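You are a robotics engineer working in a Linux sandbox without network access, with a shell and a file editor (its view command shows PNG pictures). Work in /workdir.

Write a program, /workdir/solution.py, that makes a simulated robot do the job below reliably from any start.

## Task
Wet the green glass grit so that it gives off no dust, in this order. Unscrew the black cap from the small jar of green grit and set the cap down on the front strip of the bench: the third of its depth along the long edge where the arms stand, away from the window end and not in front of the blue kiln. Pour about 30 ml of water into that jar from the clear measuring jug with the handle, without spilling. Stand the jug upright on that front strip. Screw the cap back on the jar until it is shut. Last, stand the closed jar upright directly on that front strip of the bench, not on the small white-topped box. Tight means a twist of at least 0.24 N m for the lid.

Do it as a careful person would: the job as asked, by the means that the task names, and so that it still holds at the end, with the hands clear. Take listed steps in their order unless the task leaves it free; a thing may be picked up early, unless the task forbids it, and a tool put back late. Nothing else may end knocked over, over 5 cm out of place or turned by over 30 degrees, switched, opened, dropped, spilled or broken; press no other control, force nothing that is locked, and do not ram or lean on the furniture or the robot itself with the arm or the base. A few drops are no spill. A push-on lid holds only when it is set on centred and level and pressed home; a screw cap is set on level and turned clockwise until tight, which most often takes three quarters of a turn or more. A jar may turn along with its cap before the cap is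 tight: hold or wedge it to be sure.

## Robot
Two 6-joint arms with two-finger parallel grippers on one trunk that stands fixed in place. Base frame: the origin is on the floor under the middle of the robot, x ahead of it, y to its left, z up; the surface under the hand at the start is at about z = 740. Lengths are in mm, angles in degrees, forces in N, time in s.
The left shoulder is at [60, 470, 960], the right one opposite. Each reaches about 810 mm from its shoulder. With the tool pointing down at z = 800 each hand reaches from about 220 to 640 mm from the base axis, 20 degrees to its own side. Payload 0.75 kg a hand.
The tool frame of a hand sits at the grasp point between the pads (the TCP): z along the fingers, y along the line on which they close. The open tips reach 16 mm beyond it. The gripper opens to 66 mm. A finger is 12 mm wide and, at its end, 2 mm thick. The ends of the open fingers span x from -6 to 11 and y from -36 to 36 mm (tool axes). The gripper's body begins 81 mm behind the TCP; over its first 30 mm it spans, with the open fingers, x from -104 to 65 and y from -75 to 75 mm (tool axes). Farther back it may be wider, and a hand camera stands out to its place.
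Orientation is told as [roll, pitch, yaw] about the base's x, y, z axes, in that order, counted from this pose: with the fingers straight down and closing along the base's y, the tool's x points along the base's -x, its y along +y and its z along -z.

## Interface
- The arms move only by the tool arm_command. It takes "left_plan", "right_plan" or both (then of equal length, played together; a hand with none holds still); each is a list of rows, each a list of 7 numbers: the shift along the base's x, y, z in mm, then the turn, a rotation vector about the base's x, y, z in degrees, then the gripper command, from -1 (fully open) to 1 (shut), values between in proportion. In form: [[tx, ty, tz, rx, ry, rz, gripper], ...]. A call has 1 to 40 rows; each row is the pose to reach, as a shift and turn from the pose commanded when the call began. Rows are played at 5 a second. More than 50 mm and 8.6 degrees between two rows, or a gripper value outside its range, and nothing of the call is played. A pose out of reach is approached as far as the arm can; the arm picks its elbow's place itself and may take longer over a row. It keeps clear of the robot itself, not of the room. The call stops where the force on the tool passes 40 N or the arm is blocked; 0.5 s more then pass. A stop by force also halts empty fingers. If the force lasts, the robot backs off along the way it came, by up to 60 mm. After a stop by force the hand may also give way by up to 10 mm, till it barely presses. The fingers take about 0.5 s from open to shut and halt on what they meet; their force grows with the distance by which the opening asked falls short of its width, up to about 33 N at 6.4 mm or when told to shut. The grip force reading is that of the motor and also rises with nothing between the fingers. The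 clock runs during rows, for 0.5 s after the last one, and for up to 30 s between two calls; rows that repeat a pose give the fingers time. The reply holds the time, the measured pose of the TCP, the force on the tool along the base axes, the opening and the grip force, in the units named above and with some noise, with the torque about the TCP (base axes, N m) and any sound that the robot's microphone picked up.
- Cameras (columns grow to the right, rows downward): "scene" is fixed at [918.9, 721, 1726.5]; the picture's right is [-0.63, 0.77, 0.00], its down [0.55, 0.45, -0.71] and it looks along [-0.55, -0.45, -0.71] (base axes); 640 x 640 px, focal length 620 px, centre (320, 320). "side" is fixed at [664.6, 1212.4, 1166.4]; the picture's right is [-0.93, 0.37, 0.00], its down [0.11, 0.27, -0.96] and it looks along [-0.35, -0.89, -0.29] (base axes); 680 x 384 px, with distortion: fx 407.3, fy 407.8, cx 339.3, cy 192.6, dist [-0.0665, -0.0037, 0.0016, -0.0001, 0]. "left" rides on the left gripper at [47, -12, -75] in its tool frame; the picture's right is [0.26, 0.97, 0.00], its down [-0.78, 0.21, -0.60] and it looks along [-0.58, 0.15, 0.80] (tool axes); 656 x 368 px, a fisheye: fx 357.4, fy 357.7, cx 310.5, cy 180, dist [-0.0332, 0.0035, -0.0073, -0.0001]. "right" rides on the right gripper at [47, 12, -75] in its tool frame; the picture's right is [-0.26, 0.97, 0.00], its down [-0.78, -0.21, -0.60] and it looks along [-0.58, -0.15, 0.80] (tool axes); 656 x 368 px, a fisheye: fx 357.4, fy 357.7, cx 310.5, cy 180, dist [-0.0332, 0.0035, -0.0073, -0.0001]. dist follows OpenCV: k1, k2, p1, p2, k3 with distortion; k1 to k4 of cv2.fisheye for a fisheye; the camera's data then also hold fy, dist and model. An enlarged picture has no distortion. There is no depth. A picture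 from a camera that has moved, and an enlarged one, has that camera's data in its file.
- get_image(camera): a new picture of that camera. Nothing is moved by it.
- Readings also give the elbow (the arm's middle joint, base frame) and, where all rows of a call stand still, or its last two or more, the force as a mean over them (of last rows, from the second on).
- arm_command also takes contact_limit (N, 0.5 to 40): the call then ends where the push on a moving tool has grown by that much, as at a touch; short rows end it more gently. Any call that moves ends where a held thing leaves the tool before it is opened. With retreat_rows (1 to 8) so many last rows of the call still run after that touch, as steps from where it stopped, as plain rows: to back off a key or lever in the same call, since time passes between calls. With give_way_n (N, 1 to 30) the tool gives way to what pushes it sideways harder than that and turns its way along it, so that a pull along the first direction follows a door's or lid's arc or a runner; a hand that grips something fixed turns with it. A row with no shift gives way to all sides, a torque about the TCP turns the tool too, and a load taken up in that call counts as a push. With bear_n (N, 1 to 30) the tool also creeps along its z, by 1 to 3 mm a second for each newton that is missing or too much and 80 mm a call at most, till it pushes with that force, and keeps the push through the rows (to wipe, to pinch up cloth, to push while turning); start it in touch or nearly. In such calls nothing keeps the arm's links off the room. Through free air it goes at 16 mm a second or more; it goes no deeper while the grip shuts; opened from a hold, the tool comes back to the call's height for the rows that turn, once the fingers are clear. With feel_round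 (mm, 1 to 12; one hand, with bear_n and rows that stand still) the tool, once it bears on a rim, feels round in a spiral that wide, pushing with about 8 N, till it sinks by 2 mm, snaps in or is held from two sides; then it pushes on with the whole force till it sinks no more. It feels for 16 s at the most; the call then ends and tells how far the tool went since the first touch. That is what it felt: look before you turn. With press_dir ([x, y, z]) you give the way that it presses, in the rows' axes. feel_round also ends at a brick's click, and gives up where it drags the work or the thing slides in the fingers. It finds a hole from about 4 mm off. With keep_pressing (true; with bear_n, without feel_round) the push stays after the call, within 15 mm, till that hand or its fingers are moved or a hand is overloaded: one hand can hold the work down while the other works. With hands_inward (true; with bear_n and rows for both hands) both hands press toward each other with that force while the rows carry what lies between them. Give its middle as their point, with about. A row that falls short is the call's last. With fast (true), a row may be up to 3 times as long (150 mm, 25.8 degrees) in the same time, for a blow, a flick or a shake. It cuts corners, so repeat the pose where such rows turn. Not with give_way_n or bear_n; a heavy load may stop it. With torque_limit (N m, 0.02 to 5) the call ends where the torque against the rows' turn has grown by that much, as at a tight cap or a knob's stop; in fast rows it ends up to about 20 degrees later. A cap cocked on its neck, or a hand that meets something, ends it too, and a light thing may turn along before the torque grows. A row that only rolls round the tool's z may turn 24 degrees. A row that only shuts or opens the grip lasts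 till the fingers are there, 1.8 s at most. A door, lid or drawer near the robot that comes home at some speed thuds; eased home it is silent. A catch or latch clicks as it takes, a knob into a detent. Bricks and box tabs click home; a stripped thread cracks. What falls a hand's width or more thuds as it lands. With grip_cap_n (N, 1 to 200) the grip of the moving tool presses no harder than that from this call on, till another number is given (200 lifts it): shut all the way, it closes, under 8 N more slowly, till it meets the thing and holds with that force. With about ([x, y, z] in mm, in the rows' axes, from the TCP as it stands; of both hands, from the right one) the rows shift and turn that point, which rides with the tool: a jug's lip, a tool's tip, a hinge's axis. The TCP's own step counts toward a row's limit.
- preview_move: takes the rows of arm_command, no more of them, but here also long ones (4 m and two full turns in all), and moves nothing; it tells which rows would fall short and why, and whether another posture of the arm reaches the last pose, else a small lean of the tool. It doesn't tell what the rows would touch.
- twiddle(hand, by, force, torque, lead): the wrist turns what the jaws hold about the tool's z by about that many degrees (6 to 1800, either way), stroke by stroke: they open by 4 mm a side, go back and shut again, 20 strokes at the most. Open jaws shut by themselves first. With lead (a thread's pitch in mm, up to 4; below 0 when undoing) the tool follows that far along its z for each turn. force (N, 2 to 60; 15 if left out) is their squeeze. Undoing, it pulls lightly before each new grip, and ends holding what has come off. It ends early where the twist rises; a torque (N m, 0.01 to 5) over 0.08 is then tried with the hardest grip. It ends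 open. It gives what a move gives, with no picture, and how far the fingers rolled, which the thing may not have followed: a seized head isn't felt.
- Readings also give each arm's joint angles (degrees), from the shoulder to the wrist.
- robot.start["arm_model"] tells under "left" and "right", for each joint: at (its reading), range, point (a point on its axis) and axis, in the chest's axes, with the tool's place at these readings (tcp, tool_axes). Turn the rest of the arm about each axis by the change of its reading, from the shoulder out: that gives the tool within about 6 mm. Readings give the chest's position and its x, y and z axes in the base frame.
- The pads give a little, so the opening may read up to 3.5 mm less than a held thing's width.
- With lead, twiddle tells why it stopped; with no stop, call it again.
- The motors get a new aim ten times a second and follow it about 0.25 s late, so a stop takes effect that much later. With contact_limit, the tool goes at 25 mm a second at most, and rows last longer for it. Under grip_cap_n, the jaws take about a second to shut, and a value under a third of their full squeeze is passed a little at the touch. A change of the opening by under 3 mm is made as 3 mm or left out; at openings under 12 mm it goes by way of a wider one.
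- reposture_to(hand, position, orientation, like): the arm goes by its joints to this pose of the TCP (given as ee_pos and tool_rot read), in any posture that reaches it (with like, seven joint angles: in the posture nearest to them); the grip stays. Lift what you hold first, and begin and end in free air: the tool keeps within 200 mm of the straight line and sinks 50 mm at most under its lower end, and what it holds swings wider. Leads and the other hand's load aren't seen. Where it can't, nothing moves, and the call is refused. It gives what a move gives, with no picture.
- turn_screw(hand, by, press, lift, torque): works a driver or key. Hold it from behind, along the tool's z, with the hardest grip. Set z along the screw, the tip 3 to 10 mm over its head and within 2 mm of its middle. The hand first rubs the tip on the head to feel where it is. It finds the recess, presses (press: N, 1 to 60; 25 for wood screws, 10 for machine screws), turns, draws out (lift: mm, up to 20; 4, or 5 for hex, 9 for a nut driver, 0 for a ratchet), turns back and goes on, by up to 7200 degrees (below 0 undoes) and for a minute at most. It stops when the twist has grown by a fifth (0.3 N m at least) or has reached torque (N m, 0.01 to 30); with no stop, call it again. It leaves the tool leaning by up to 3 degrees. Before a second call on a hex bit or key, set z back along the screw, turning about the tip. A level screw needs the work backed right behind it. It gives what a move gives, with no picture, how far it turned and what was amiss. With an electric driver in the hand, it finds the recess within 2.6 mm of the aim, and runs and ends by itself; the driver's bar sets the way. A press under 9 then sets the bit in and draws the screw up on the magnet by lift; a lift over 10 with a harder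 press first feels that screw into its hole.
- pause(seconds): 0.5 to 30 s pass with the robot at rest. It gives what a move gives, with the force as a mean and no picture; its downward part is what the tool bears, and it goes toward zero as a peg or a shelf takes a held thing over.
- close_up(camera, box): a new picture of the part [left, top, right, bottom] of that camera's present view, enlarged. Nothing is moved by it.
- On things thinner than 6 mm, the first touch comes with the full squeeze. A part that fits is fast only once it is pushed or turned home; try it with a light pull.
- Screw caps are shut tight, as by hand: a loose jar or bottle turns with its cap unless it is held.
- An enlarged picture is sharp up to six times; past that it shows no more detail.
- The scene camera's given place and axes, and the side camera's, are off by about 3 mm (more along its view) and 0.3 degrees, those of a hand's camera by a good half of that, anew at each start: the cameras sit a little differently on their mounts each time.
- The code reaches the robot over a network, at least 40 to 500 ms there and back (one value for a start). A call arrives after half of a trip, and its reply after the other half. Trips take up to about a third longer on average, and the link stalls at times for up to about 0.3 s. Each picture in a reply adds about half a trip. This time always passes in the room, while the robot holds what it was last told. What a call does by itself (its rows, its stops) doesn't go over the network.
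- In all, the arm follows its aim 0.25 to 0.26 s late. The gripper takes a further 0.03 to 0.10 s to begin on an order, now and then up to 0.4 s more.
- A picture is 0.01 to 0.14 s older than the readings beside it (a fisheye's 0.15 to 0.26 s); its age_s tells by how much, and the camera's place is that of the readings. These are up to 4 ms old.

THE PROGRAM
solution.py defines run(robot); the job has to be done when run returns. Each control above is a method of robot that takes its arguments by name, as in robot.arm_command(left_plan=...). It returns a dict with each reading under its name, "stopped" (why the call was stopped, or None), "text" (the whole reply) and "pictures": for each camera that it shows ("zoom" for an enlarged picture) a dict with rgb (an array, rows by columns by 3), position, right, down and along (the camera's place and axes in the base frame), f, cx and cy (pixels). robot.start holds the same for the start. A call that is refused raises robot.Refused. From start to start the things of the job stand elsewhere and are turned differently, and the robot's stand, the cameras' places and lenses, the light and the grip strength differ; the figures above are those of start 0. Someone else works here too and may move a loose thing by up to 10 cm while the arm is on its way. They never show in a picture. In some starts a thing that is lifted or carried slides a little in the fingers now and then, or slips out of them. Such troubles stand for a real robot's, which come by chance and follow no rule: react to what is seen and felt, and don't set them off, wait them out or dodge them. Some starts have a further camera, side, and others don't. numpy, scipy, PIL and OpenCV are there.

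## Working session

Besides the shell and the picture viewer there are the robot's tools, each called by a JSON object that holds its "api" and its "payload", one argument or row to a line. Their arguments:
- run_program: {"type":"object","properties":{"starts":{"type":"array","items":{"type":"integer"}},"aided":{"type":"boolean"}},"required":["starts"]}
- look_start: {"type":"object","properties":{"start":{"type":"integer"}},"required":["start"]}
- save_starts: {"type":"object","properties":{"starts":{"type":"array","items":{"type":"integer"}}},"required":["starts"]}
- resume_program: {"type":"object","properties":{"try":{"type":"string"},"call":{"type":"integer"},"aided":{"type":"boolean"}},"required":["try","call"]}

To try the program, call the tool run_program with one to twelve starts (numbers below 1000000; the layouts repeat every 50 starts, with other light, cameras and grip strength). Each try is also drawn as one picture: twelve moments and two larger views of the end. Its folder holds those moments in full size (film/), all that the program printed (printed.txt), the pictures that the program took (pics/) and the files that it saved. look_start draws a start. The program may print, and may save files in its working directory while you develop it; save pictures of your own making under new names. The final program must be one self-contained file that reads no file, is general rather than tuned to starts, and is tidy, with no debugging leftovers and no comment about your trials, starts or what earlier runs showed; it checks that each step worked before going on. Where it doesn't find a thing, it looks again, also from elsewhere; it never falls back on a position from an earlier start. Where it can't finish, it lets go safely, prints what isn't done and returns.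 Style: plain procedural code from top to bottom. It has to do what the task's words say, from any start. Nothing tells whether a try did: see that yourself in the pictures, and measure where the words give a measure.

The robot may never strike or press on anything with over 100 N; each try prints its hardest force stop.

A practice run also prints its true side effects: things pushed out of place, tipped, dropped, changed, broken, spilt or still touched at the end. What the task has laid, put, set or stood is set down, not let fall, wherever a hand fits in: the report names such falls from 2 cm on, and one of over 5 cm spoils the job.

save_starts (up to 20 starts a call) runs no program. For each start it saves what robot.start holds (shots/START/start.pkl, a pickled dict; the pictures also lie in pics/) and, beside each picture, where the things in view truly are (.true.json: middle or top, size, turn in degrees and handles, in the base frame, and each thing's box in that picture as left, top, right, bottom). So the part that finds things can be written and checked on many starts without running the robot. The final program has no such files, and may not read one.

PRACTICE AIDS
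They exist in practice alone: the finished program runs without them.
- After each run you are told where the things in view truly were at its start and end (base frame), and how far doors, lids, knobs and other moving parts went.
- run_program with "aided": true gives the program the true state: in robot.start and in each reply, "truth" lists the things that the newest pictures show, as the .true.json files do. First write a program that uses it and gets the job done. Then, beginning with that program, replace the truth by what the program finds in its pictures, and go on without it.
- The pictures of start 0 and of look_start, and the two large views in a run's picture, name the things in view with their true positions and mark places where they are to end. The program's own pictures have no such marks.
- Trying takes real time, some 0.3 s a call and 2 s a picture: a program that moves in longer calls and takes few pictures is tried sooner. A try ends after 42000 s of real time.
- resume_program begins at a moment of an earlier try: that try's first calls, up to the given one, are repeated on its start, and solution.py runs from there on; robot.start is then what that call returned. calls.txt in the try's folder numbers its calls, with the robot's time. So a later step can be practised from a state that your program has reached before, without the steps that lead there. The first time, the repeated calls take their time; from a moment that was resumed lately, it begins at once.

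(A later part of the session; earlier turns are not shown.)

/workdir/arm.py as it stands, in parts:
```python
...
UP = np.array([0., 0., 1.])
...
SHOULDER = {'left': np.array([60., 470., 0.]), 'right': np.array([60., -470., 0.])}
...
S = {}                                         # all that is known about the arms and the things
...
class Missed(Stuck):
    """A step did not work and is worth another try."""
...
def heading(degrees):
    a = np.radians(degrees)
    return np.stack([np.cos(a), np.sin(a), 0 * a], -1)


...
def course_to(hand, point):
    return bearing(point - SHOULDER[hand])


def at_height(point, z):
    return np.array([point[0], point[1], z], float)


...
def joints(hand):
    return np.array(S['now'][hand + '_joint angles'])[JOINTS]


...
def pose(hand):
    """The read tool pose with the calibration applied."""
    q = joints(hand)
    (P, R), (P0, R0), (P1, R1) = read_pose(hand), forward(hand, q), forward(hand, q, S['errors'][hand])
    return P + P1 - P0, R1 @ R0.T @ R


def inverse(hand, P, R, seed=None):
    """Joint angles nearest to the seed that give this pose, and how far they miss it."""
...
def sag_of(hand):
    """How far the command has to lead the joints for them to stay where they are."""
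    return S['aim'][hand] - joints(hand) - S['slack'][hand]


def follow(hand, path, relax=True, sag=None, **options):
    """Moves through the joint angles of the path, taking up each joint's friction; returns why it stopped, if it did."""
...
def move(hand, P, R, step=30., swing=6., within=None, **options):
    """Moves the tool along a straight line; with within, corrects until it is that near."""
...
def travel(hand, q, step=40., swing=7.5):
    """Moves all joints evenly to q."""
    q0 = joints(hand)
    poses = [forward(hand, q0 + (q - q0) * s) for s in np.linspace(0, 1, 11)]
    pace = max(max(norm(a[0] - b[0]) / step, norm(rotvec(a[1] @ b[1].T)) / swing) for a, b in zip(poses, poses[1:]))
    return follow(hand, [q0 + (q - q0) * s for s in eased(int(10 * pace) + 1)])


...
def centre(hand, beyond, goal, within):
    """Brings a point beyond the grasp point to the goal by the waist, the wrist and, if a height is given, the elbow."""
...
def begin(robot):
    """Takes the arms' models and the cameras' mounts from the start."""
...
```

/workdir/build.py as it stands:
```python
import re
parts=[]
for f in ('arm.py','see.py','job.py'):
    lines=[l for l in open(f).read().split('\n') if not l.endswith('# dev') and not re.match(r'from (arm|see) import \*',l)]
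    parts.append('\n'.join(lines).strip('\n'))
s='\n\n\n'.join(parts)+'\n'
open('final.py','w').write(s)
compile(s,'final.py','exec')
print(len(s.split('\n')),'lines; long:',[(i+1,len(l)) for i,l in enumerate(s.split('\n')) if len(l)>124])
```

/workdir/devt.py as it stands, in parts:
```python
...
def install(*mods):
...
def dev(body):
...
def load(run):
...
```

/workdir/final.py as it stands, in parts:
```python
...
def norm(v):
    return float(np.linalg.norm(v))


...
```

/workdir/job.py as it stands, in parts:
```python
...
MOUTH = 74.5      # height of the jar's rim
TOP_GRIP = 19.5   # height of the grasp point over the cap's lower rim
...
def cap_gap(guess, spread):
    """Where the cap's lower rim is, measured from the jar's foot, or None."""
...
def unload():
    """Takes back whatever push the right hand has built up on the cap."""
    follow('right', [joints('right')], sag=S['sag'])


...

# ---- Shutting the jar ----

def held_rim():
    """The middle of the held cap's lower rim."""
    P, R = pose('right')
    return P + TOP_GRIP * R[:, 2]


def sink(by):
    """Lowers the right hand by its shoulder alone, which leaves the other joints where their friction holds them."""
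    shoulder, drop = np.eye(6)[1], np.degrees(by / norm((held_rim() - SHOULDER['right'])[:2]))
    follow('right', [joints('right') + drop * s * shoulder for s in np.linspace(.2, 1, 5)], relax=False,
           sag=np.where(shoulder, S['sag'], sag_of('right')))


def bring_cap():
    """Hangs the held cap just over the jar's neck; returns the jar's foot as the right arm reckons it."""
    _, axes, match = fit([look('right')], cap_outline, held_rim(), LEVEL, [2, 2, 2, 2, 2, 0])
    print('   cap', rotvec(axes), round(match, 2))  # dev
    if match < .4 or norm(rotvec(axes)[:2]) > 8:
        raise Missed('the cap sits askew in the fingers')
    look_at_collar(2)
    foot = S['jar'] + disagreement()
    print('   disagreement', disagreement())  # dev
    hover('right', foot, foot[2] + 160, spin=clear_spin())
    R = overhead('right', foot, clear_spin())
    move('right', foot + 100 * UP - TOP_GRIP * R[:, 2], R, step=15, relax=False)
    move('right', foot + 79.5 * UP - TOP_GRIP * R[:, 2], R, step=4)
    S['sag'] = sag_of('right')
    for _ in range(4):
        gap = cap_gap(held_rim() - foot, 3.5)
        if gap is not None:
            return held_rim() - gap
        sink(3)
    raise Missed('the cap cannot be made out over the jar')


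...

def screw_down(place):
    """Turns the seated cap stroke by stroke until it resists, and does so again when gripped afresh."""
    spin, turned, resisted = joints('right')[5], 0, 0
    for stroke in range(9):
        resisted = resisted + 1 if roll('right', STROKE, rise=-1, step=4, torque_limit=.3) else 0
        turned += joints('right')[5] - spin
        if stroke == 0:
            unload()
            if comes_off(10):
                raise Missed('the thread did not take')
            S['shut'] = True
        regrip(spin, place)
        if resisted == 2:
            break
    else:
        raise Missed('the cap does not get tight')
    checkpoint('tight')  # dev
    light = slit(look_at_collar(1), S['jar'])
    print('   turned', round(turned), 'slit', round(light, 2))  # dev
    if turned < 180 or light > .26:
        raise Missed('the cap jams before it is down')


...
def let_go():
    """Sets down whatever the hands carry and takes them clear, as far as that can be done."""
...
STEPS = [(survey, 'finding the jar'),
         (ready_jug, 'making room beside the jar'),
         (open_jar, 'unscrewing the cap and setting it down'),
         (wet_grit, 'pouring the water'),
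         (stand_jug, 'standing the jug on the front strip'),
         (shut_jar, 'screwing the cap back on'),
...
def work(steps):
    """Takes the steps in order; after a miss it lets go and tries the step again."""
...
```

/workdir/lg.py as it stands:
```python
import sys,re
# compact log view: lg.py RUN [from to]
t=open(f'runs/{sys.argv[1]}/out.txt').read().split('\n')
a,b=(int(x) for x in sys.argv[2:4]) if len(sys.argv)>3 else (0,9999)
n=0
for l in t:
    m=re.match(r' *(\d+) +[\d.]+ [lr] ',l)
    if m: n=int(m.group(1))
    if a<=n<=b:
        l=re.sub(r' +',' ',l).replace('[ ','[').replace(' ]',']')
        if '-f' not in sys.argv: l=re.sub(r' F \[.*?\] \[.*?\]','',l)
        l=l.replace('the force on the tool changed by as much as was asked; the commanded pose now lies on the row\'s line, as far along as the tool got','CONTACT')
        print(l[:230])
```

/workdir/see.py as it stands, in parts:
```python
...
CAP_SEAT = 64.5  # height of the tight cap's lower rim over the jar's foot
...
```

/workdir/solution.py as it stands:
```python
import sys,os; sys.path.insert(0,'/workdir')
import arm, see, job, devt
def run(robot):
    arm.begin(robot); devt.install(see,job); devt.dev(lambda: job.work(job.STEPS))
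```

```bash
cd /workdir; python3 lg.py 037_start112 150 184 -f | grep -v -E "^ left|collar" | cut -c1-170; python3 lg.py 037_start107 163 211 -f | grep -v -E "^ left|collar|centre<" | cut -c1-170
```

```text
151 261.3 r reposture<go [383.5 -109.4 963.1] q [48.5 27.9 69.1 -0.6 85.6 -125.3] F [-14.5, -16.5, -5.7] [0.25, -0.26, 0.05] o 42.6
 true lid [378, -106, 951, -94, 1]
152 262.9 r move<bring_cap [385.4 -104. 924.5] q [48.7 30.7 71.9 -0.6 80.3 -125.2] F [2.4, 3.2, 6.6] [-0.32, 0.26, 0.02] o 42.6
 true lid [380, -101, 913, -94, 1]
153 265.4 r move<bring_cap [384.9 -107.4 903.4] q [48.4 30.6 76.2 -0.3 75.2 -125.1] F [7.8, 8.7, 0.6] [-0.07, 0.19, 0.0] o 42.6
 true lid [379, -104, 892, -94, 0]
 gap [1.2 -6.3 77.5] guess [-0. -1.5 74.5] 0.36
 gap [0.6 -1.4 80.6] guess [-0. -1.5 74.5] 0.47
155 266.6 r centre<seat_cap [384.5 -104.9 903.3] q [48.6 30.6 76.2 -0.3 74.8 -124.9] F [7.1, 7.1, 0.3] [-0.26, 0.3, 0.03] o 42.6
 true lid [379, -102, 892, -94, 0]
156 267.4 r centre<seat_cap [384.6 -104.7 903.3] q [48.6 30.6 76.3 -0.3 74.7 -124.9] F [9.3, 11.7, 1.5] [-0.23, 0.32, -0.02] o 42.6
157 268.2 r centre<seat_cap [384.6 -104.7 903.3] q [48.6 30.6 76.3 -0.3 74.7 -124.9] F [8.3, 9.0, 0.6] [-0.2, 0.28, 0.0] o 42.6
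158 269.0 r centre<seat_cap [385.2 -105.4 903.4] q [48.6 30.6 76.3 -0.3 74.7 -124.9] F [6.1, 8.7, -1.0] [-0.02, 0.1, -0.05] o 42.6
159 270.6 r sink<seat_cap [385.3 -105.9 902.7] q [48.5 30.6 76.4 -0.4 74.5 -125.] F [-3.2, -3.2, 1.4] [0.31, -0.22, -0.04] o 42.6
 gap [1. 0.1 80.3] guess [1.1 0.2 79.9] 0.48
161 271.8 r centre<seat_cap [385.4 -105.8 902.6] q [48.5 30.6 76.4 -0.4 74.5 -125.] F [-2.1, -2.9, 3.1] [-0.26, 0.33, 0.0] o 42.6
162 272.7 r centre<seat_cap [385.1 -105.2 902.4] q [48.6 30.6 76.4 -0.4 74.5 -124.9] F [-4.1, -5.4, 2.2] [-0.22, 0.3, 0.0] o 42.6
163 274.3 r sink<seat_cap [384.8 -105.2 896.9] q [48.6 31.2 76.4 -0.4 74.3 -124.9] F [-11.9, -15.2, -0.1] [0.33, -0.24, 0.02] o 42.6
 true lid [379, -102, 885, -94, 0]
 gap [0.5 -1.1 73.9] guess [0.4 0.7 74.6] 0.48
165 275.4 r centre<seat_cap [384.8 -105.2 897.] q [48.6 31.4 76.2 -0.4 74.6 -124.9] F [-12.2, -15.5, 0.1] [0.35, -0.16, 0.0] o 42.6
166 276.2 r centre<seat_cap [384.2 -103.4 897.] q [48.8 31.4 76.2 -0.4 74.4 -124.9] F [-1.3, -2.5, 2.3] [-0.21, 0.35, -0.03] o 42.6
167 277.0 r centre<seat_cap [384.3 -103.3 896.8] q [48.8 31.4 76.2 -0.5 74.4 -125.] F [-7.4, -8.8, 0.9] [0.23, -0.16, 0.0] o 42.6
168 277.8 r centre<seat_cap [384.3 -103.4 896.7] q [48.8 31.4 76.2 -0.5 74.4 -125.] F [-0.4, -1.3, 3.0] [0.02, 0.05, -0.02] o 42.6
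169 278.6 r centre<seat_cap [384.7 -103.9 896.5] q [48.7 31.4 76.2 -0.5 74.4 -125.] F [0.6, 0.5, 4.6] [-0.06, 0.14, -0.07] o 42.6
170 279.4 r centre<seat_cap [383.7 -105. 896.3] q [48.7 31.4 76.2 -0.5 74.8 -125.] F [-6.6, -7.8, 0.5] [0.34, -0.23, 0.0] o 42.6
171 281.0 r sink<seat_cap [383.6 -105. 896.] q [48.7 31.5 76.2 -0.5 74.7 -125.] F [-1.6, -3.3, 2.9] [0.2, -0.09, -0.01] o 42.6
 gap [-0.6 -0.8 73.2] guess [-0.8 -1. 73.] 0.48
173 282.1 r centre<seat_cap [384.4 -104.3 895.6] q [48.7 31.5 76.3 -0.5 74.4 -125.] F [4.2, 3.2, 4.8] [-0.21, 0.3, 0.02] o 42.6
174 283.7 r sink<seat_cap [384.4 -104.2 895.3] q [48.8 31.5 76.3 -0.5 74.3 -125.] F [-1.4, -1.9, 2.6] [-0.11, 0.23, -0.01] o 42.6
 gap [0. 0.3 72.6] guess [0.2 0.1 72.5] 0.51
176 285.6 r sink<seat_cap [384.3 -104. 894.9] q [48.8 31.5 76.3 -0.5 74.3 -125.] F [-1.9, -2.4, 4.0] [-0.18, 0.2, 0.0] o 42.6
 true lid [379, -101, 883, -94, 0]
 gap [-0. 0.3 72.4] guess [-0.1 0.5 72.2] 0.51
178 287.5 r sink<seat_cap [384.3 -104. 894.7] q [48.8 31.6 76.3 -0.5 74.3 -125.] F [-0.7, -1.0, 4.1] [-0.23, 0.29, -0.03] o 42.6
 gap [-0.1 0.2 72.] guess [-0. 0.3 72.2] 0.51
180 289.4 r sink<seat_cap [384.4 -104.3 893.8] q [48.8 31.6 76.3 -0.5 74.2 -125.] F [3.1, 2.5, 5.6] [-0.23, 0.29, -0.04] o 42.6
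 gap [0.1 0.7 71.5] guess [0. -0.1 71.1] 0.51
182 291.0 r unload<seat_cap [384.5 -104.5 893.5] q [48.8 31.7 76.4 -0.6 74.1 -125.] F [3.4, 2.5, -0.2] [-0.09, 0.23, 0.0] o 42.6
TROUBLE shut_jar the cap does not go over the neck
While screwing the cap back on: the cap does not go over the neck.
183 292.4 r move<shift [382.7 -106. 938.6] q [48.8 29. 72.1 -0.5 81.2 -125.] F [-2.9, -2.6, -5.0] [0.22, -0.13, -0.02] o 42.6
 true lid [377, -103, 927, -94, 0]
184 295.0 r move<park_cap [396.6 -264.2 935.7] q [31.9 11. 100.4 -0.6 69.6 -122.9] F [8.6, 4.7, 0.2] [-0.02, 0.2, 0.01] o 42.6
 true lid [392, -261, 924, -113, 1]
 true lid [432, -104, 886, -104, 1]
 true jar [431, -101, 843, -90, 0] lid [430, -103, 886, -104, 1]
169 354.1 r sink<seat_cap [433. -89.8 901.9] q [44.3 35.6 67.7 3.2 75. -136.8] F [8.6, 9.6, 0.0] [-0.02, -0.1, -0.02] o 41.7
 gap [0.1 -0.4 76.2] guess [0.4 -0. 76.2] 0.6
174 360.5 r sink<seat_cap [431.8 -89.1 901.4] q [44.4 35.6 67.9 3.3 74.8 -136.7] F [2.3, 0.9, 4.7] [-0.17, 0.37, 0.04] o 41.7
 gap [-0.8 0.5 75.8] guess [-1. 0.4 75.7] 0.58
178 365.8 r sink<seat_cap [430.9 -86.1 900.7] q [44.7 35.7 67.9 3.3 74.5 -136.7] F [-0.8, -1.8, 2.4] [-0.27, 0.42, 0.05] o 41.7
 true lid [429, -100, 886, -104, 0]
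 gap [-2.2 3.3 76.1] guess [-0.4 1.6 73.9] 0.55
 true lid [430, -102, 886, -104, 1]
 true lid [430, -101, 884, -104, 0]
186 376.1 r sink<seat_cap [431.4 -87.1 899.2] q [44.6 35.8 68. 3.3 74.3 -136.9] F [3.9, 4.4, 3.0] [-0.31, 0.17, 0.0] o 41.7
 gap [-1.4 2.3 74.6] guess [-0.4 0. 73.] 0.55
 true lid [430, -103, 884, -104, 1]
194 386.1 r sink<seat_cap [433.6 -88.4 898.7] q [44.2 35.9 67.9 3.6 74.3 -137.] F [2.6, 6.1, 5.3] [-0.31, 0.3, 0.03] o 41.7
 gap [0.8 1.4 74.] guess [0.8 1. 73.9] 0.58
 true jar [428, -103, 843, -91, 0] lid [428, -104, 883, -104, 1]
 true jar [430, -102, 843, -90, 0] lid [430, -103, 883, -104, 1]
202 396.2 r sink<seat_cap [434.2 -88.5 897.9] q [44. 36. 67.9 3.9 74.1 -136.9] F [1.3, 8.2, 4.7] [-0.27, 0.26, 0.08] o 41.7
 true lid [432, -102, 883, -104, 0]
 gap [0.8 1.5 73.2] guess [1.4 1.4 73.2] 0.56
 true lid [430, -104, 883, -105, 1]
208 403.9 r sink<seat_cap [433.7 -89.6 897.7] q [43.9 36.1 67.7 4.2 74.7 -136.8] F [-4.4, 2.4, 4.6] [-0.08, 0.13, 0.08] o 41.7
 gap [0.8 1.6 73.] guess [0.1 0.4 73.] 0.57
210 406.5 r unload<seat_cap [433.6 -89.6 897.4] q [43.9 36.1 67.8 4.3 74.6 -136.5] F [-1.8, -1.7, -3.9] [0.22, -0.39, -0.01] o 41.7
TROUBLE shut_jar the cap does not go over the neck
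While screwing the cap back on: the cap does not go over the neck.
211 408.2 r move<shift [431.3 -91. 937.2] q [43.9 33.8 64.1 4.2 80.6 -136.5] F [1.1, 0.5, -2.8] [-0.14, 0.03, 0.0] o 41.7
 true lid [429, -104, 922, -105, 1]
```

```bash
cd /workdir; cat > t65.py <<'E'
import re,glob,numpy as np
np.set_printoptions(precision=1,suppress=True,linewidth=250)
num=lambda s:[float(x) for x in re.findall(r'-?\d+\.?\d*',s)]
rows=[]
for f in sorted(glob.glob('runs/03[4-7]_start*/out.txt')):
    t=open(f).read().split('\n'); on=False; o=[]
    for l in t:
        if l.startswith('   disagreement'): on=True
        if on and l.startswith('   gap') and num(l)[-1]>.38:
            v=num(l); rows.append(np.array(v[:3])-v[3:6]); o.append('%.0f/%.0f'%(v[2],v[5])); on=False
    print(f[5:-8],*o,end=' | ')
rows=np.array(rows); print(); print(rows.mean(0),rows.std(0),rows.min(0),rows.max(0))
E
python3 t65.py; cat t56.py
```

```text
034_start29 81/78 | 034_start33 76/79 | 034_start34 83/77 | 034_start36 81/78 | 034_start38 83/78 | 034_start50 77/78 | 034_start53 80/77 | 034_start56 82/79 | 034_start59 81/78 | 034_start60 80/74 | 034_start61 81/78 | 034_start62 78/76 | 035_start54 80/77 79/79 81/80 | 035_start61 78/78 80/77 81/78 | 035_start63 80/80 83/81 80/78 81/79 | 035_start65 81/78 75/72 80/78 | 035_start75 84/78 82/80 82/79 | 035_start81 81/78 78/79 81/78 81/78 82/79 82/79 | 035_start83 82/78 82/78 81/78 | 035_start85 85/79 85/79 82/79 | 036_start64 79/79 82/79 | 036_start67 82/80 | 036_start70 81/78 79/78 82/79 | 036_start78 81/78 84/79 83/80 82/78 | 036_start81 80/79 82/80 80/79 80/79 | 036_start87 77/74 79/76 84/78 82/79 | 037_start103 82/79 | 037_start104 81/80 80/77 | 037_start107 76/74 76/74 76/74 | 037_start111 81/78 | 037_start112 81/74 82/80 | 037_start113 77/77 | 037_start115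 77/77 | 037_start117 80/77 | 037_start120 77/77 | 037_start124 78/79 | 037_start125 77/78 | 037_start131 83/80 | 
[-0.2 -0.1  2.4] [1.8 1.5 1.8] [-4.8 -5.8 -3. ] [3.6 3.1 6.1]
import sys,glob,re,numpy as np
import devt
for d in sorted(glob.glob('runs/%s_start*'%sys.argv[1])):
    L=devt.load(d[5:])
    tr=[]
    for e in L:
        if e['tag']=='look_at_collar':
            T=e['truth']; j,l=T['green frit jar'],T['lid']; g=np.array(l['centre'])-j['centre']
            tr.append('(%d %d %d t%d/%d)'%(g[0],g[1],g[2]+30,l['tilt'],j['tilt']))
    print('==',d[5:]); o=''; k=-1; on=False;c=0;n=0
    for l in open(d+'/out.txt').read().split('\n'):
        m=re.match(r' *(\d+) +[\d.]+ [lr] ',l)
        if m: n=int(m.group(1))
        if l.startswith('   collar'): k+=1
        if 'centre<seat' in l: c+=1
        if l.startswith('   disagreement'): on=True
        if l.startswith('   cap '): o+=' cap'+re.sub(' +',' ',l[7:]).replace(' 0. ]',']').replace('[ ','[')
        if on and l.startswith('   gap') and float(l.split()[-1])>.38: o+=' c%d%s%s'%(c,re.sub(' +',' ',l[7:l.index(']')+1]).replace('[ ','['),tr[k]); c=0
        if l.startswith('   cocked'): o+=l
        if l.startswith(('   turned','TROUBLE','Stopped','Traceback')): print(n,o,l); o=''; on=False
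```

```bash
cd /workdir; cat > t66.py <<'E'
import sys,glob,re,numpy as np,pickle
import devt
num=lambda s:np.array([float(x) for x in re.findall(r'-?\d+\.?\d*',s)])
rows=[]
for d in sorted(glob.glob('runs/03[4-7]_start*')):
    L=[e for e in devt.load(d[5:]) if e['tag']=='look_at_collar']; k=-1; on=False; last=''
    for l in open(d+'/out.txt').read().split('\n'):
        m=re.match(r' *(\d+) +[\d.]+ [lr] (\S+)',l)
        if m: last=m.group(2)
        if l.startswith('   collar'): k+=1; col=num(l)
        if l.startswith('   gap') and num(l)[-1]>.38 and 'seat' in last:
            e=L[k]; T=e['truth']; j,c=T['green frit jar'],T['lid']; g=np.array(c['centre'])-j['centre']+[0,0,30]
            gap=num(l)[:3]; foot=col[:3] if col[6]>.43 else col[:3]-col[3:6]
            s=foot+gap-e['picture']['position']
            rows.append(dict(run=d[5:],call=e['call'],gap=gap,true=g,sight=s,match=num(l)[-1],cm=col[6],tilt=c['tilt'],foot=foot,guess=num(l)[3:6],
                             picture={k:v for k,v in e['picture'].items() if not isinstance(k,tuple)}))
pickle.dump(rows,open('seatlooks.pkl','wb'))
E
python3 t66.py; cat > t67.py <<'E'
import pickle,numpy as np
np.set_printoptions(precision=1,suppress=True,linewidth=250)
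R=pickle.load(open('seatlooks.pkl','rb')); print(len(R), np.mean([r['sight']/np.linalg.norm(r['sight']) for r in R],0)*10)
for r in R:
    s,g=r['sight'],r['gap']; r['proj']=g[2]-s[2]*(g[:2]@s[:2])/(s[:2]@s[:2])
for z in range(65,78):
    A=[r for r in R if round(r['true'][2])==z]
    if A:
        m=np.array([r['gap'][2] for r in A]); p=np.array([r['proj'] for r in A]); h=(m+p)/2
        print(z,len(A),'meas',np.percentile(m,[0,10,50,90,100]),'proj',np.percentile(p,[0,10,50,90,100]),'mean',np.percentile(h,[0,10,50,90,100]))
E
python3 t67.py
```

```text
232 [ 3.6 -7.7 -5.2]
66 33 meas [66.6 67.5 68.4 71.  77.3] proj [67.3 67.7 68.2 69.5 75.2] mean [67.  67.6 68.3 70.2 76.2]
67 32 meas [66.3 67.8 69.  71.2 76.2] proj [67.4 67.9 68.4 70.2 76.3] mean [66.9 67.9 68.7 70.5 76.3]
68 21 meas [66.4 68.5 70.2 73.  76. ] proj [67.5 68.4 70.4 72.2 74.7] mean [67.  68.6 70.4 72.7 75.3]
69 18 meas [65.1 68.7 71.3 72.1 73.7] proj [66.9 68.9 71.2 71.9 73. ] mean [66.  68.8 71.3 71.9 73.3]
70 17 meas [70.9 71.5 72.2 73.1 73.3] proj [71.2 71.3 72.1 72.8 72.9] mean [71.1 71.3 72.2 73.  73. ]
71 15 meas [71.  72.  72.6 74.5 77. ] proj [71.3 72.1 72.9 73.7 75.9] mean [71.1 72.  72.7 74.  76.4]
72 15 meas [73.2 73.4 74.4 76.3 76.5] proj [72.6 73.2 73.6 76.4 76.6] mean [73.  73.3 74.  76.3 76.6]
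73 29 meas [73.6 74.1 75.  76.3 78.3] proj [73.  73.6 74.9 76.5 78.5] mean [73.4 73.8 74.9 76.3 78.4]
74 8 meas [73.8 74.4 75.5 77.  77.4] proj [73.9 74.  75.  76.3 77.8] mean [74.  74.2 75.4 76.6 77.6]
75 3 meas [76.5 76.5 76.7 77.2 77.3] proj [76.2 76.3 76.9 77.2 77.3] mean [76.3 76.5 77.  77.1 77.1]
76 13 meas [76.5 77.  77.9 78.4 78.7] proj [76.2 76.8 77.7 78.1 78.4] mean [76.6 76.7 77.7 78.2 78.5]
77 9 meas [77.9 77.9 78.8 79.2 79.5] proj [77.4 77.4 77.9 78.6 78.7] mean [77.6 77.8 78.2 78.9 79. ]
```

```bash
cd /workdir; cp job.py job_037.py; python3 - <<'E'
s=open('job.py').read()
a=s.index("    move('right', foot + 100 * UP - TOP_GRIP"); b=s.index("def screw_down(place):")
s=s[:a]+'''    travel('right', inverse('right', foot + 75 * UP - TOP_GRIP * R[:, 2], R)[0] - 2.8 * LIFTING, step=12)
    S['sag'] = sag_of('right')
    sink((held_rim() - foot)[2] - 81)
    S['sag'] = sag_of('right')  # now with all that friction takes from the shoulder on its way down
    sink((held_rim() - foot)[2] - 78)
    for _ in range(4):
        gap = cap_gap(held_rim() - foot + 2 * UP, 3.5)
        if gap is not None:
            return held_rim() - gap
        sink(3)
    raise Missed('the cap cannot be made out over the jar')


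def seat_cap(foot):
    """Lowers the cap over the neck, centring it by what the hand at the jar sees; returns where to grip it.

    On the rim it is only pushed lightly, since more would cock it. Sinking draws the hand in, so it aims a little
    beyond. The picture tells little along the line of sight, where it helps to know that the cap is on the rim or in it.
    """
    outward = heading(course_to('right', foot))
    for attempt in range(8):
        height = (held_rim() - foot)[2]
        if height > ENTERED:
            centre('right', TOP_GRIP, (foot + .2 * max(height - MOUTH, 0) * outward)[:2], .45)
        sink((held_rim() - foot)[2] - (77.5 if attempt == 0 else 71.5 - attempt / 2 if height > ENTERED else 66))
        gap = cap_gap(held_rim() - foot, 1.5)
        if gap is None:
            break
        sight = S['jar'] + gap - S['view']['left']['position']
        nearer_axis = gap - sight * (gap[:2] @ sight[:2]) / (sight[:2] @ sight[:2]) / 2
        if attempt and nearer_axis[2] < ENTERED:
            gap = nearer_axis
        elif attempt:
            gap = gap + sight * np.clip(MOUTH - gap[2], -2.5, 0) / sight[2]
        foot = held_rim() - gap
        if attempt and gap[2] < SEATED:
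            return at_height(pose('right')[0], foot[2] + CAP_SEAT + TOP_GRIP)
    unload()
    raise Missed('the cap does not go over the neck')


'''+s[b:]
s=s.replace('''# ---- Shutting the jar ----

''','''# ---- Shutting the jar ----

ENTERED = 73.            # heights of the cap's lower rim over the jar's foot
SEATED = 70.3
LIFTING = np.eye(6)[1]   # the shoulder joint


''')
a=s.index("    shoulder, drop = np.eye(6)[1]"); b=s.index("def bring_cap")
s=s[:a]+'''    drop = np.degrees(max(by, 0) / norm((held_rim() - SHOULDER['right'])[:2]))
    follow('right', [joints('right') + drop * s * LIFTING for s in np.linspace(.2, 1, 5)], relax=False,
           sag=np.where(LIFTING, S['sag'], sag_of('right')))


'''+s[b:]
open('job.py','w').write(s)
E
sed -n '/^def sink/,/^def seat_cap/p' job.py
cat > wrap_cap.py <<'E'
import sys,os; sys.path.insert(0,'/workdir')
import arm, see, job, devt
from job import *
def body():
    job.work(STEPS[:3])
    for k in range(3):
        print('ROUND',k)
        job.work([(job.shut_jar,'shut')]); job.let_go()
def run(robot):
    arm.begin(robot); devt.install(see,job); devt.dev(body)
E
cp wrap_cap.py solution.py
```

```text
def sink(by):
    """Lowers the right hand by its shoulder alone, which leaves the other joints where their friction holds them."""
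    drop = np.degrees(max(by, 0) / norm((held_rim() - SHOULDER['right'])[:2]))
    follow('right', [joints('right') + drop * s * LIFTING for s in np.linspace(.2, 1, 5)], relax=False,
           sag=np.where(LIFTING, S['sag'], sag_of('right')))


def bring_cap():
    """Hangs the held cap just over the jar's neck; returns the jar's foot as the right arm reckons it."""
    _, axes, match = fit([look('right')], cap_outline, held_rim(), LEVEL, [2, 2, 2, 2, 2, 0])
    print('   cap', rotvec(axes), round(match, 2))  # dev
    if match < .4 or norm(rotvec(axes)[:2]) > 8:
        raise Missed('the cap sits askew in the fingers')
    look_at_collar(2)
    foot = S['jar'] + disagreement()
    print('   disagreement', disagreement())  # dev
    hover('right', foot, foot[2] + 160, spin=clear_spin())
    R = overhead('right', foot, clear_spin())
    travel('right', inverse('right', foot + 75 * UP - TOP_GRIP * R[:, 2], R)[0] - 2.8 * LIFTING, step=12)
    S['sag'] = sag_of('right')
    sink((held_rim() - foot)[2] - 81)
    S['sag'] = sag_of('right')  # now with all that friction takes from the shoulder on its way down
    sink((held_rim() - foot)[2] - 78)
    for _ in range(4):
        gap = cap_gap(held_rim() - foot + 2 * UP, 3.5)
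        if gap is not None:
            return held_rim() - gap
        sink(3)
    raise Missed('the cap cannot be made out over the jar')


def seat_cap(foot):
```

```bash
cd /workdir; python3 - <<'E'
s=open('job.py').read()
s=s.replace('''ENTERED = 73.            # heights of the cap's lower rim over the jar's foot
SEATED = 70.3
LIFTING = np.eye(6)[1]   # the shoulder joint
''','''ENTERED = 73.  # the cap's lower rim is below this height once it is over the neck,
SEATED = 70.3  # and below this one once it rests on the thread
SHOULDER_JOINT = np.eye(6)[1]
''').replace('LIFTING','SHOULDER_JOINT')
open('job.py','w').write(s)
E
python3 build.py; rm -rf runs/0[0-2]*_start*/pics runs/03[0-3]_start*/pics; du -sh runs
```

```text
1476 lines; long: [(522, 125), (658, 125), (842, 126)]
21G	runs
```

{"api": "run_program", "payload": {
  "starts": [107,112,104,67,64,81],
  "aided": true
}}

```text
start 107: the program ran to its end; ended at 817 s after 400 calls; force stops 0; side effects: none; picture: runs/038_start107/film.png
truly, at the start (base frame, mm): green frit jar middle [430.0, -100.0, 842.0], turned -90.0 degrees; lid middle [430.0, -100.0, 876.0], turned -90.0 degrees; bench front strip top [450.0, 200.0, 740.0], turned -90.0 degrees; measuring jug middle [388.0, 182.0, 812.0], turned 4.0 degrees; dark lens box middle [430.0, -100.0, 773.0], turned -90.0 degrees
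truly, at the end (base frame, mm): green frit jar middle [428.0, -105.0, 842.0], turned -89.0 degrees; lid middle [428.0, -105.0, 876.0], turned -147.0 degrees; bench front strip top [450.0, 200.0, 740.0], turned -90.0 degrees; measuring jug middle [488.0, 232.0, 812.0], turned 66.0 degrees; dark lens box middle [430.0, -99.0, 773.0], turned -90.0 degrees; lighter button middle [605.0, 287.0, 761.0], slid to -0.0 (shut 0.0, open 6.0); spark lighter middle [605.0, 257.0, 750.0], turned -90.0 degrees; scrap glass tin middle [650.0, -285.0, 770.0], turned -90.0 degrees; glass mashing tweezers middle [650.0, 275.0, 748.0], turned -90.0 degrees; kiln door middle [710.0, -534.0, 918.0], turned to 0.0 degrees (shut 0.0, open 92.0); tweezer arm middle [662.0, 253.0, 748.0], turned to -0.0 degrees (shut 0.0, open 5.0)
truly, parts that move: ultraviolet lamp slider slides from 0 (shut) to 8 (open) mm: -0 at the start, -0 to -0 on the way, -0 at the end; lighter button slides from 0 (shut) to 6 (open) mm: -0 at the start, -0 to -0 on the way, -0 at the end; tweezer arm turns from 0 (shut) to 5 (open) degrees: -0 at the start, -0 to -0 on the way, -0 at the end; kiln door turns from 0 (shut) to 92 (open) degrees: 0 at the start, 0 to 0 on the way, 0 at the end; kiln rod flap turns from 0 (shut) to 120 (open) degrees: -0 at the start, -0 to -0 on the way, -0 at the end; top drawer slides from 0 (shut) to 290 (open) mm: 0 at the start, 0 to 0 on the way, 0 at the end

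start 112: the program ran to its end; ended at 659 s after 394 calls; force stops 0; side effects: none; picture: runs/038_start112/film.png
truly, at the start (base frame, mm): green frit jar middle [380.0, -100.0, 842.0], turned -90.0 degrees; lid middle [380.0, -100.0, 876.0], turned -90.0 degrees; bench front strip top [400.0, 200.0, 740.0], turned -90.0 degrees; measuring jug middle [390.0, 233.0, 812.0], turned 154.0 degrees; dark lens box middle [380.0, -100.0, 773.0], turned -90.0 degrees; lighter button middle [555.0, 287.0, 761.0], slid to -0.0 (shut 0.0, open 6.0); ultraviolet lamp slider middle [555.0, 21.0, 769.0], slid to -0.0 (shut 0.0, open 8.0); ultraviolet hand lamp middle [555.0, 23.0, 754.0], turned -90.0 degrees; spark lighter middle [555.0, 258.0, 750.0], turned -90.0 degrees
truly, at the end (base frame, mm): green frit jar middle [385.0, -76.0, 842.0], turned -97.0 degrees; lid middle [385.0, -76.0, 876.0], turned 174.0 degrees; bench front strip top [400.0, 200.0, 740.0], turned -90.0 degrees; measuring jug middle [438.0, 183.0, 812.0], turned 70.0 degrees; dark lens box middle [380.0, -100.0, 773.0], turned -90.0 degrees; lighter button middle [555.0, 287.0, 761.0], slid to -0.0 (shut 0.0, open 6.0); spark lighter middle [555.0, 258.0, 750.0], turned -90.0 degrees; scrap glass tin middle [600.0, -285.0, 770.0], turned -90.0 degrees; glass mashing tweezers middle [600.0, 275.0, 748.0], turned -90.0 degrees; coral rod end middle [608.0, -285.0, 747.0], turned -84.0 degrees; kiln door middle [660.0, -534.0, 918.0], turned to 0.0 degrees (shut 0.0, open 92.0); tweezer arm middle [612.0, 253.0, 748.0], turned to -0.0 degrees (shut 0.0, open 5.0); white rod end middle [624.0, -285.0, 747.0], turned -76.0 degrees; quench jar middle [625.0, -180.0, 790.0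], turned -90.0 degrees; coral base on its handle middle [574.0, 591.0, 767.0], turned -90.0 degrees; kiln rod flap middle [634.0, -550.0, 843.0], turned to -0.0 degrees (shut 0.0, open 120.0)
truly, parts that move: lighter button slides from 0 (shut) to 6 (open) mm: -0 at the start, -0 to -0 on the way, -0 at the end; ultraviolet lamp slider slides from 0 (shut) to 8 (open) mm: -0 at the start, -0 to -0 on the way, -0 at the end; tweezer arm turns from 0 (shut) to 5 (open) degrees: -0 at the start, -0 to -0 on the way, -0 at the end; kiln rod flap turns from 0 (shut) to 120 (open) degrees: -0 at the start, -0 to -0 on the way, -0 at the end; kiln door turns from 0 (shut) to 92 (open) degrees: 0 at the start, 0 to 0 on the way, 0 at the end

start 104: the program ran to its end; ended at 728 s after 431 calls; force stops 0; side effects: none; picture: runs/038_start104/film.png
truly, at the start (base frame, mm): green frit jar middle [430.0, -200.0, 842.0], turned -90.0 degrees; lid middle [430.0, -200.0, 876.0], turned -90.0 degrees; bench front strip top [450.0, 100.0, 740.0], turned -90.0 degrees; measuring jug middle [463.0, -17.0, 812.0], turned 9.0 degrees; dark lens box middle [430.0, -200.0, 773.0], turned -90.0 degrees
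truly, at the end (base frame, mm): green frit jar middle [427.0, -205.0, 842.0], turned -93.0 degrees; lid middle [427.0, -205.0, 876.0], turned -180.0 degrees; bench front strip top [450.0, 100.0, 740.0], turned -90.0 degrees; measuring jug middle [479.0, 244.0, 812.0], turned 65.0 degrees; dark lens box middle [429.0, -199.0, 773.0], turned -90.0 degrees; lighter button middle [605.0, 187.0, 761.0], slid to -0.0 (shut 0.0, open 6.0); spark lighter middle [605.0, 158.0, 750.0], turned -90.0 degrees; coral base on its handle middle [624.0, 491.0, 767.0], turned -90.0 degrees; scrap glass tin middle [650.0, -385.0, 770.0], turned -90.0 degrees; quench jar middle [675.0, -280.0, 790.0], turned -90.0 degrees; lid middle [685.0, -195.0, 810.0], turned -90.0 degrees
truly, parts that move: ultraviolet lamp slider slides from 0 (shut) to 8 (open) mm: -0 at the start, -0 to -0 on the way, -0 at the end; lighter button slides from 0 (shut) to 6 (open) mm: -0 at the start, -0 to -0 on the way, -0 at the end; tweezer arm turns from 0 (shut) to 5 (open) degrees: -0 at the start, -0 to -0 on the way, -0 at the end; kiln door turns from 0 (shut) to 92 (open) degrees: 0 at the start, 0 to 0 on the way, 0 at the end; kiln rod flap turns from 0 (shut) to 120 (open) degrees: -0 at the start, -0 to -0 on the way, -0 at the end; top drawer slides from 0 (shut) to 290 (open) mm: 0 at the start, 0 to 0 on the way, 0 at the end

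start 67: the program ran to its end; ended at 779 s after 409 calls; force stops 0; side effects: none; picture: runs/038_start67/film.png
truly, at the start (base frame, mm): green frit jar middle [330.0, -100.0, 842.0], turned -90.0 degrees; lid middle [330.0, -100.0, 876.0], turned -90.0 degrees; bench front strip top [350.0, 200.0, 740.0], turned -90.0 degrees; measuring jug middle [288.0, 130.0, 812.0], turned 73.0 degrees; dark lens box middle [330.0, -100.0, 773.0], turned -90.0 degrees; lid middle [585.0, -95.0, 810.0], turned -90.0 degrees; ultraviolet lamp slider middle [505.0, 21.0, 769.0], slid to -0.0 (shut 0.0, open 8.0)
truly, at the end (base frame, mm): green frit jar middle [309.0, -103.0, 842.0], turned -100.0 degrees; lid middle [309.0, -103.0, 876.0], turned 165.0 degrees; bench front strip top [350.0, 200.0, 740.0], turned -90.0 degrees; measuring jug middle [377.0, 184.0, 812.0], turned 64.0 degrees; lighter button middle [505.0, 287.0, 761.0], slid to -0.0 (shut 0.0, open 6.0); spark lighter middle [505.0, 258.0, 750.0], turned -90.0 degrees; scrap glass tin middle [550.0, -285.0, 770.0], turned -90.0 degrees; dark lens box middle [328.0, -99.0, 773.0], turned -90.0 degrees; kiln door middle [610.0, -534.0, 918.0], turned to 0.0 degrees (shut 0.0, open 92.0); coral rod end middle [558.0, -285.0, 747.0], turned -84.0 degrees; glass mashing tweezers middle [550.0, 275.0, 748.0], turned -90.0 degrees; white rod end middle [574.0, -285.0, 747.0], turned -76.0 degrees; quench jar middle [575.0, -180.0, 790.0], turned -90.0 degrees; tweezer arm middle [562.0, 253.0, 748.0], turned to -0.0 degrees (shut 0.0, open 5.0); kiln rod flap middle [584.0, -550.0, 843.0], turned to -0.0 degrees (shut 0.0, open 120.0); tungsten pick middle [595.0, 290.0, 747.0],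 turned -90.0 degrees
truly, parts that move: ultraviolet lamp slider slides from 0 (shut) to 8 (open) mm: -0 at the start, -0 to -0 on the way, -0 at the end; lighter button slides from 0 (shut) to 6 (open) mm: -0 at the start, -0 to -0 on the way, -0 at the end; tweezer arm turns from 0 (shut) to 5 (open) degrees: -0 at the start, -0 to -0 on the way, -0 at the end; kiln rod flap turns from 0 (shut) to 120 (open) degrees: -0 at the start, -0 to -0 on the way, -0 at the end; kiln door turns from 0 (shut) to 92 (open) degrees: 0 at the start, 0 to 0 on the way, 0 at the end

start 64: the program ran to its end; ended at 824 s after 464 calls; force stops 2, the hardest at 40 N; side effects: frit jar green tipped; picture: runs/038_start64/film.png
truly, at the start (base frame, mm): green frit jar middle [380.0, -150.0, 842.0], turned -90.0 degrees; lid middle [380.0, -150.0, 876.0], turned -90.0 degrees; bench front strip top [400.0, 150.0, 740.0], turned -90.0 degrees; measuring jug middle [422.0, 109.0, 812.0], turned -178.0 degrees; dark lens box middle [380.0, -150.0, 773.0], turned -90.0 degrees; ultraviolet lamp slider middle [555.0, -29.0, 769.0], slid to -0.0 (shut 0.0, open 8.0); lighter button middle [555.0, 237.0, 761.0], slid to -0.0 (shut 0.0, open 6.0)
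truly, at the end (base frame, mm): green frit jar middle [367.0, -152.0, 832.0], turned -139.0 degrees; lid middle [390.0, -179.0, 832.0], turned 40.0 degrees; bench front strip top [400.0, 150.0, 740.0], turned -90.0 degrees; measuring jug middle [451.0, 174.0, 812.0], turned 60.0 degrees; dark lens box middle [379.0, -147.0, 773.0], turned -90.0 degrees; lighter button middle [555.0, 237.0, 761.0], slid to -0.0 (shut 0.0, open 6.0); spark lighter middle [555.0, 207.0, 750.0], turned -90.0 degrees; scrap glass tin middle [600.0, -335.0, 770.0], turned -90.0 degrees; coral rod end middle [608.0, -335.0, 747.0], turned -84.0 degrees; quench jar middle [625.0, -230.0, 790.0], turned -90.0 degrees; coral base on its handle middle [574.0, 541.0, 767.0], turned -90.0 degrees; white rod end middle [624.0, -335.0, 747.0], turned -76.0 degrees; glass mashing tweezers middle [600.0, 225.0, 748.0], turned -90.0 degrees; lid middle [635.0, -145.0, 810.0], turned -90.0 degrees; tweezer arm middle [612.0, 203.0, 748.0], turned to -0.0 degrees (shut 0.0, open 5.0); tungsten pick middle [645.0, 240.0, 747.0], turned -90.0 degrees
truly, parts that move: ultraviolet lamp slider slides from 0 (shut) to 8 (open) mm: -0 at the start, -0 to -0 on the way, -0 at the end; lighter button slides from 0 (shut) to 6 (open) mm: -0 at the start, -0 to -0 on the way, -0 at the end; tweezer arm turns from 0 (shut) to 5 (open) degrees: -0 at the start, -0 to -0 on the way, -0 at the end; kiln door turns from 0 (shut) to 92 (open) degrees: 0 at the start, 0 to 0 on the way, 0 at the end; kiln rod flap turns from 0 (shut) to 120 (open) degrees: -0 at the start, -0 to -0 on the way, -0 at the end; top drawer slides from 0 (shut) to 290 (open) mm: 0 at the start, 0 to 0 on the way, 0 at the end

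start 81: the program ran to its end; ended at 683 s after 406 calls; force stops 0; side effects: none; picture: runs/038_start81/film.png
truly, at the start (base frame, mm): green frit jar middle [330.0, -200.0, 842.0], turned -90.0 degrees; lid middle [330.0, -200.0, 876.0], turned -90.0 degrees; bench front strip top [350.0, 100.0, 740.0], turned -90.0 degrees; measuring jug middle [318.0, 41.0, 812.0], turned -98.0 degrees; dark lens box middle [330.0, -200.0, 773.0], turned -90.0 degrees; ultraviolet lamp slider middle [505.0, -79.0, 769.0], slid to -0.0 (shut 0.0, open 8.0); ultraviolet hand lamp middle [505.0, -77.0, 754.0], turned -90.0 degrees; lighter button middle [505.0, 187.0, 761.0], slid to -0.0 (shut 0.0, open 6.0); lid middle [585.0, -195.0, 810.0], turned -90.0 degrees; spark lighter middle [505.0, 158.0, 750.0], turned -90.0 degrees; quench jar middle [575.0, -280.0, 790.0], turned -90.0 degrees; glass mashing tweezers middle [550.0, 175.0, 748.0], turned -90.0 degrees; tweezer arm middle [562.0, 153.0, 748.0], turned to -0.0 degrees (shut 0.0, open 5.0); lid middle [600.0, -130.0, 810.0], turned -90.0 degrees; cobalt rod end middle [526.0, -385.0, 747.0], turned -100.0 degrees; scrap glass tin middle [550.0, -385.0, 770.0], turned -90.0 degrees
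truly, at the end (base frame, mm): green frit jar middle [328.0, -198.0, 842.0], turned -95.0 degrees; lid middle [328.0, -198.0, 876.0], turned 173.0 degrees; bench front strip top [350.0, 100.0, 740.0], turned -90.0 degrees; measuring jug middle [382.0, 121.0, 812.0], turned 59.0 degrees; dark lens box middle [330.0, -199.0, 773.0], turned -90.0 degrees; cobalt rod end middle [526.0, -385.0, 747.0], turned -100.0 degrees; coral base on its handle middle [524.0, 491.0, 767.0], turned -90.0 degrees; scrap glass tin middle [550.0, -385.0, 770.0], turned -90.0 degrees; lighter button middle [505.0, 187.0, 761.0], slid to -0.0 (shut 0.0, open 6.0); spark lighter middle [505.0, 158.0, 750.0], turned -90.0 degrees; quench jar middle [575.0, -280.0, 790.0], turned -90.0 degrees; lid middle [585.0, -195.0, 810.0], turned -90.0 degrees; coral rod end middle [558.0, -385.0, 747.0], turned -84.0 degrees; white rod end middle [574.0, -385.0, 747.0], turned -76.0 degrees; coral frit jar middle [585.0, -195.0, 776.0], turned -90.0 degrees; glass mashing tweezers middle [550.0, 175.0, 748.0], turned -90.0 degrees
truly, parts that move: ultraviolet lamp slider slides from 0 (shut) to 8 (open) mm: -0 at the start, -0 to -0 on the way, -0 at the end; lighter button slides from 0 (shut) to 6 (open) mm: -0 at the start, -0 to -0 on the way, -0 at the end; tweezer arm turns from 0 (shut) to 5 (open) degrees: -0 at the start, -0 to -0 on the way, -0 at the end; kiln door turns from 0 (shut) to 92 (open) degrees: 0 at the start, 0 to 0 on the way, 0 at the end; kiln rod flap turns from 0 (shut) to 120 (open) degrees: -0 at the start, -0 to -0 on the way, -0 at the end; top drawer slides from 0 (shut) to 290 (open) mm: 0 at the start, 0 to 0 on the way, 0 at the end
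```

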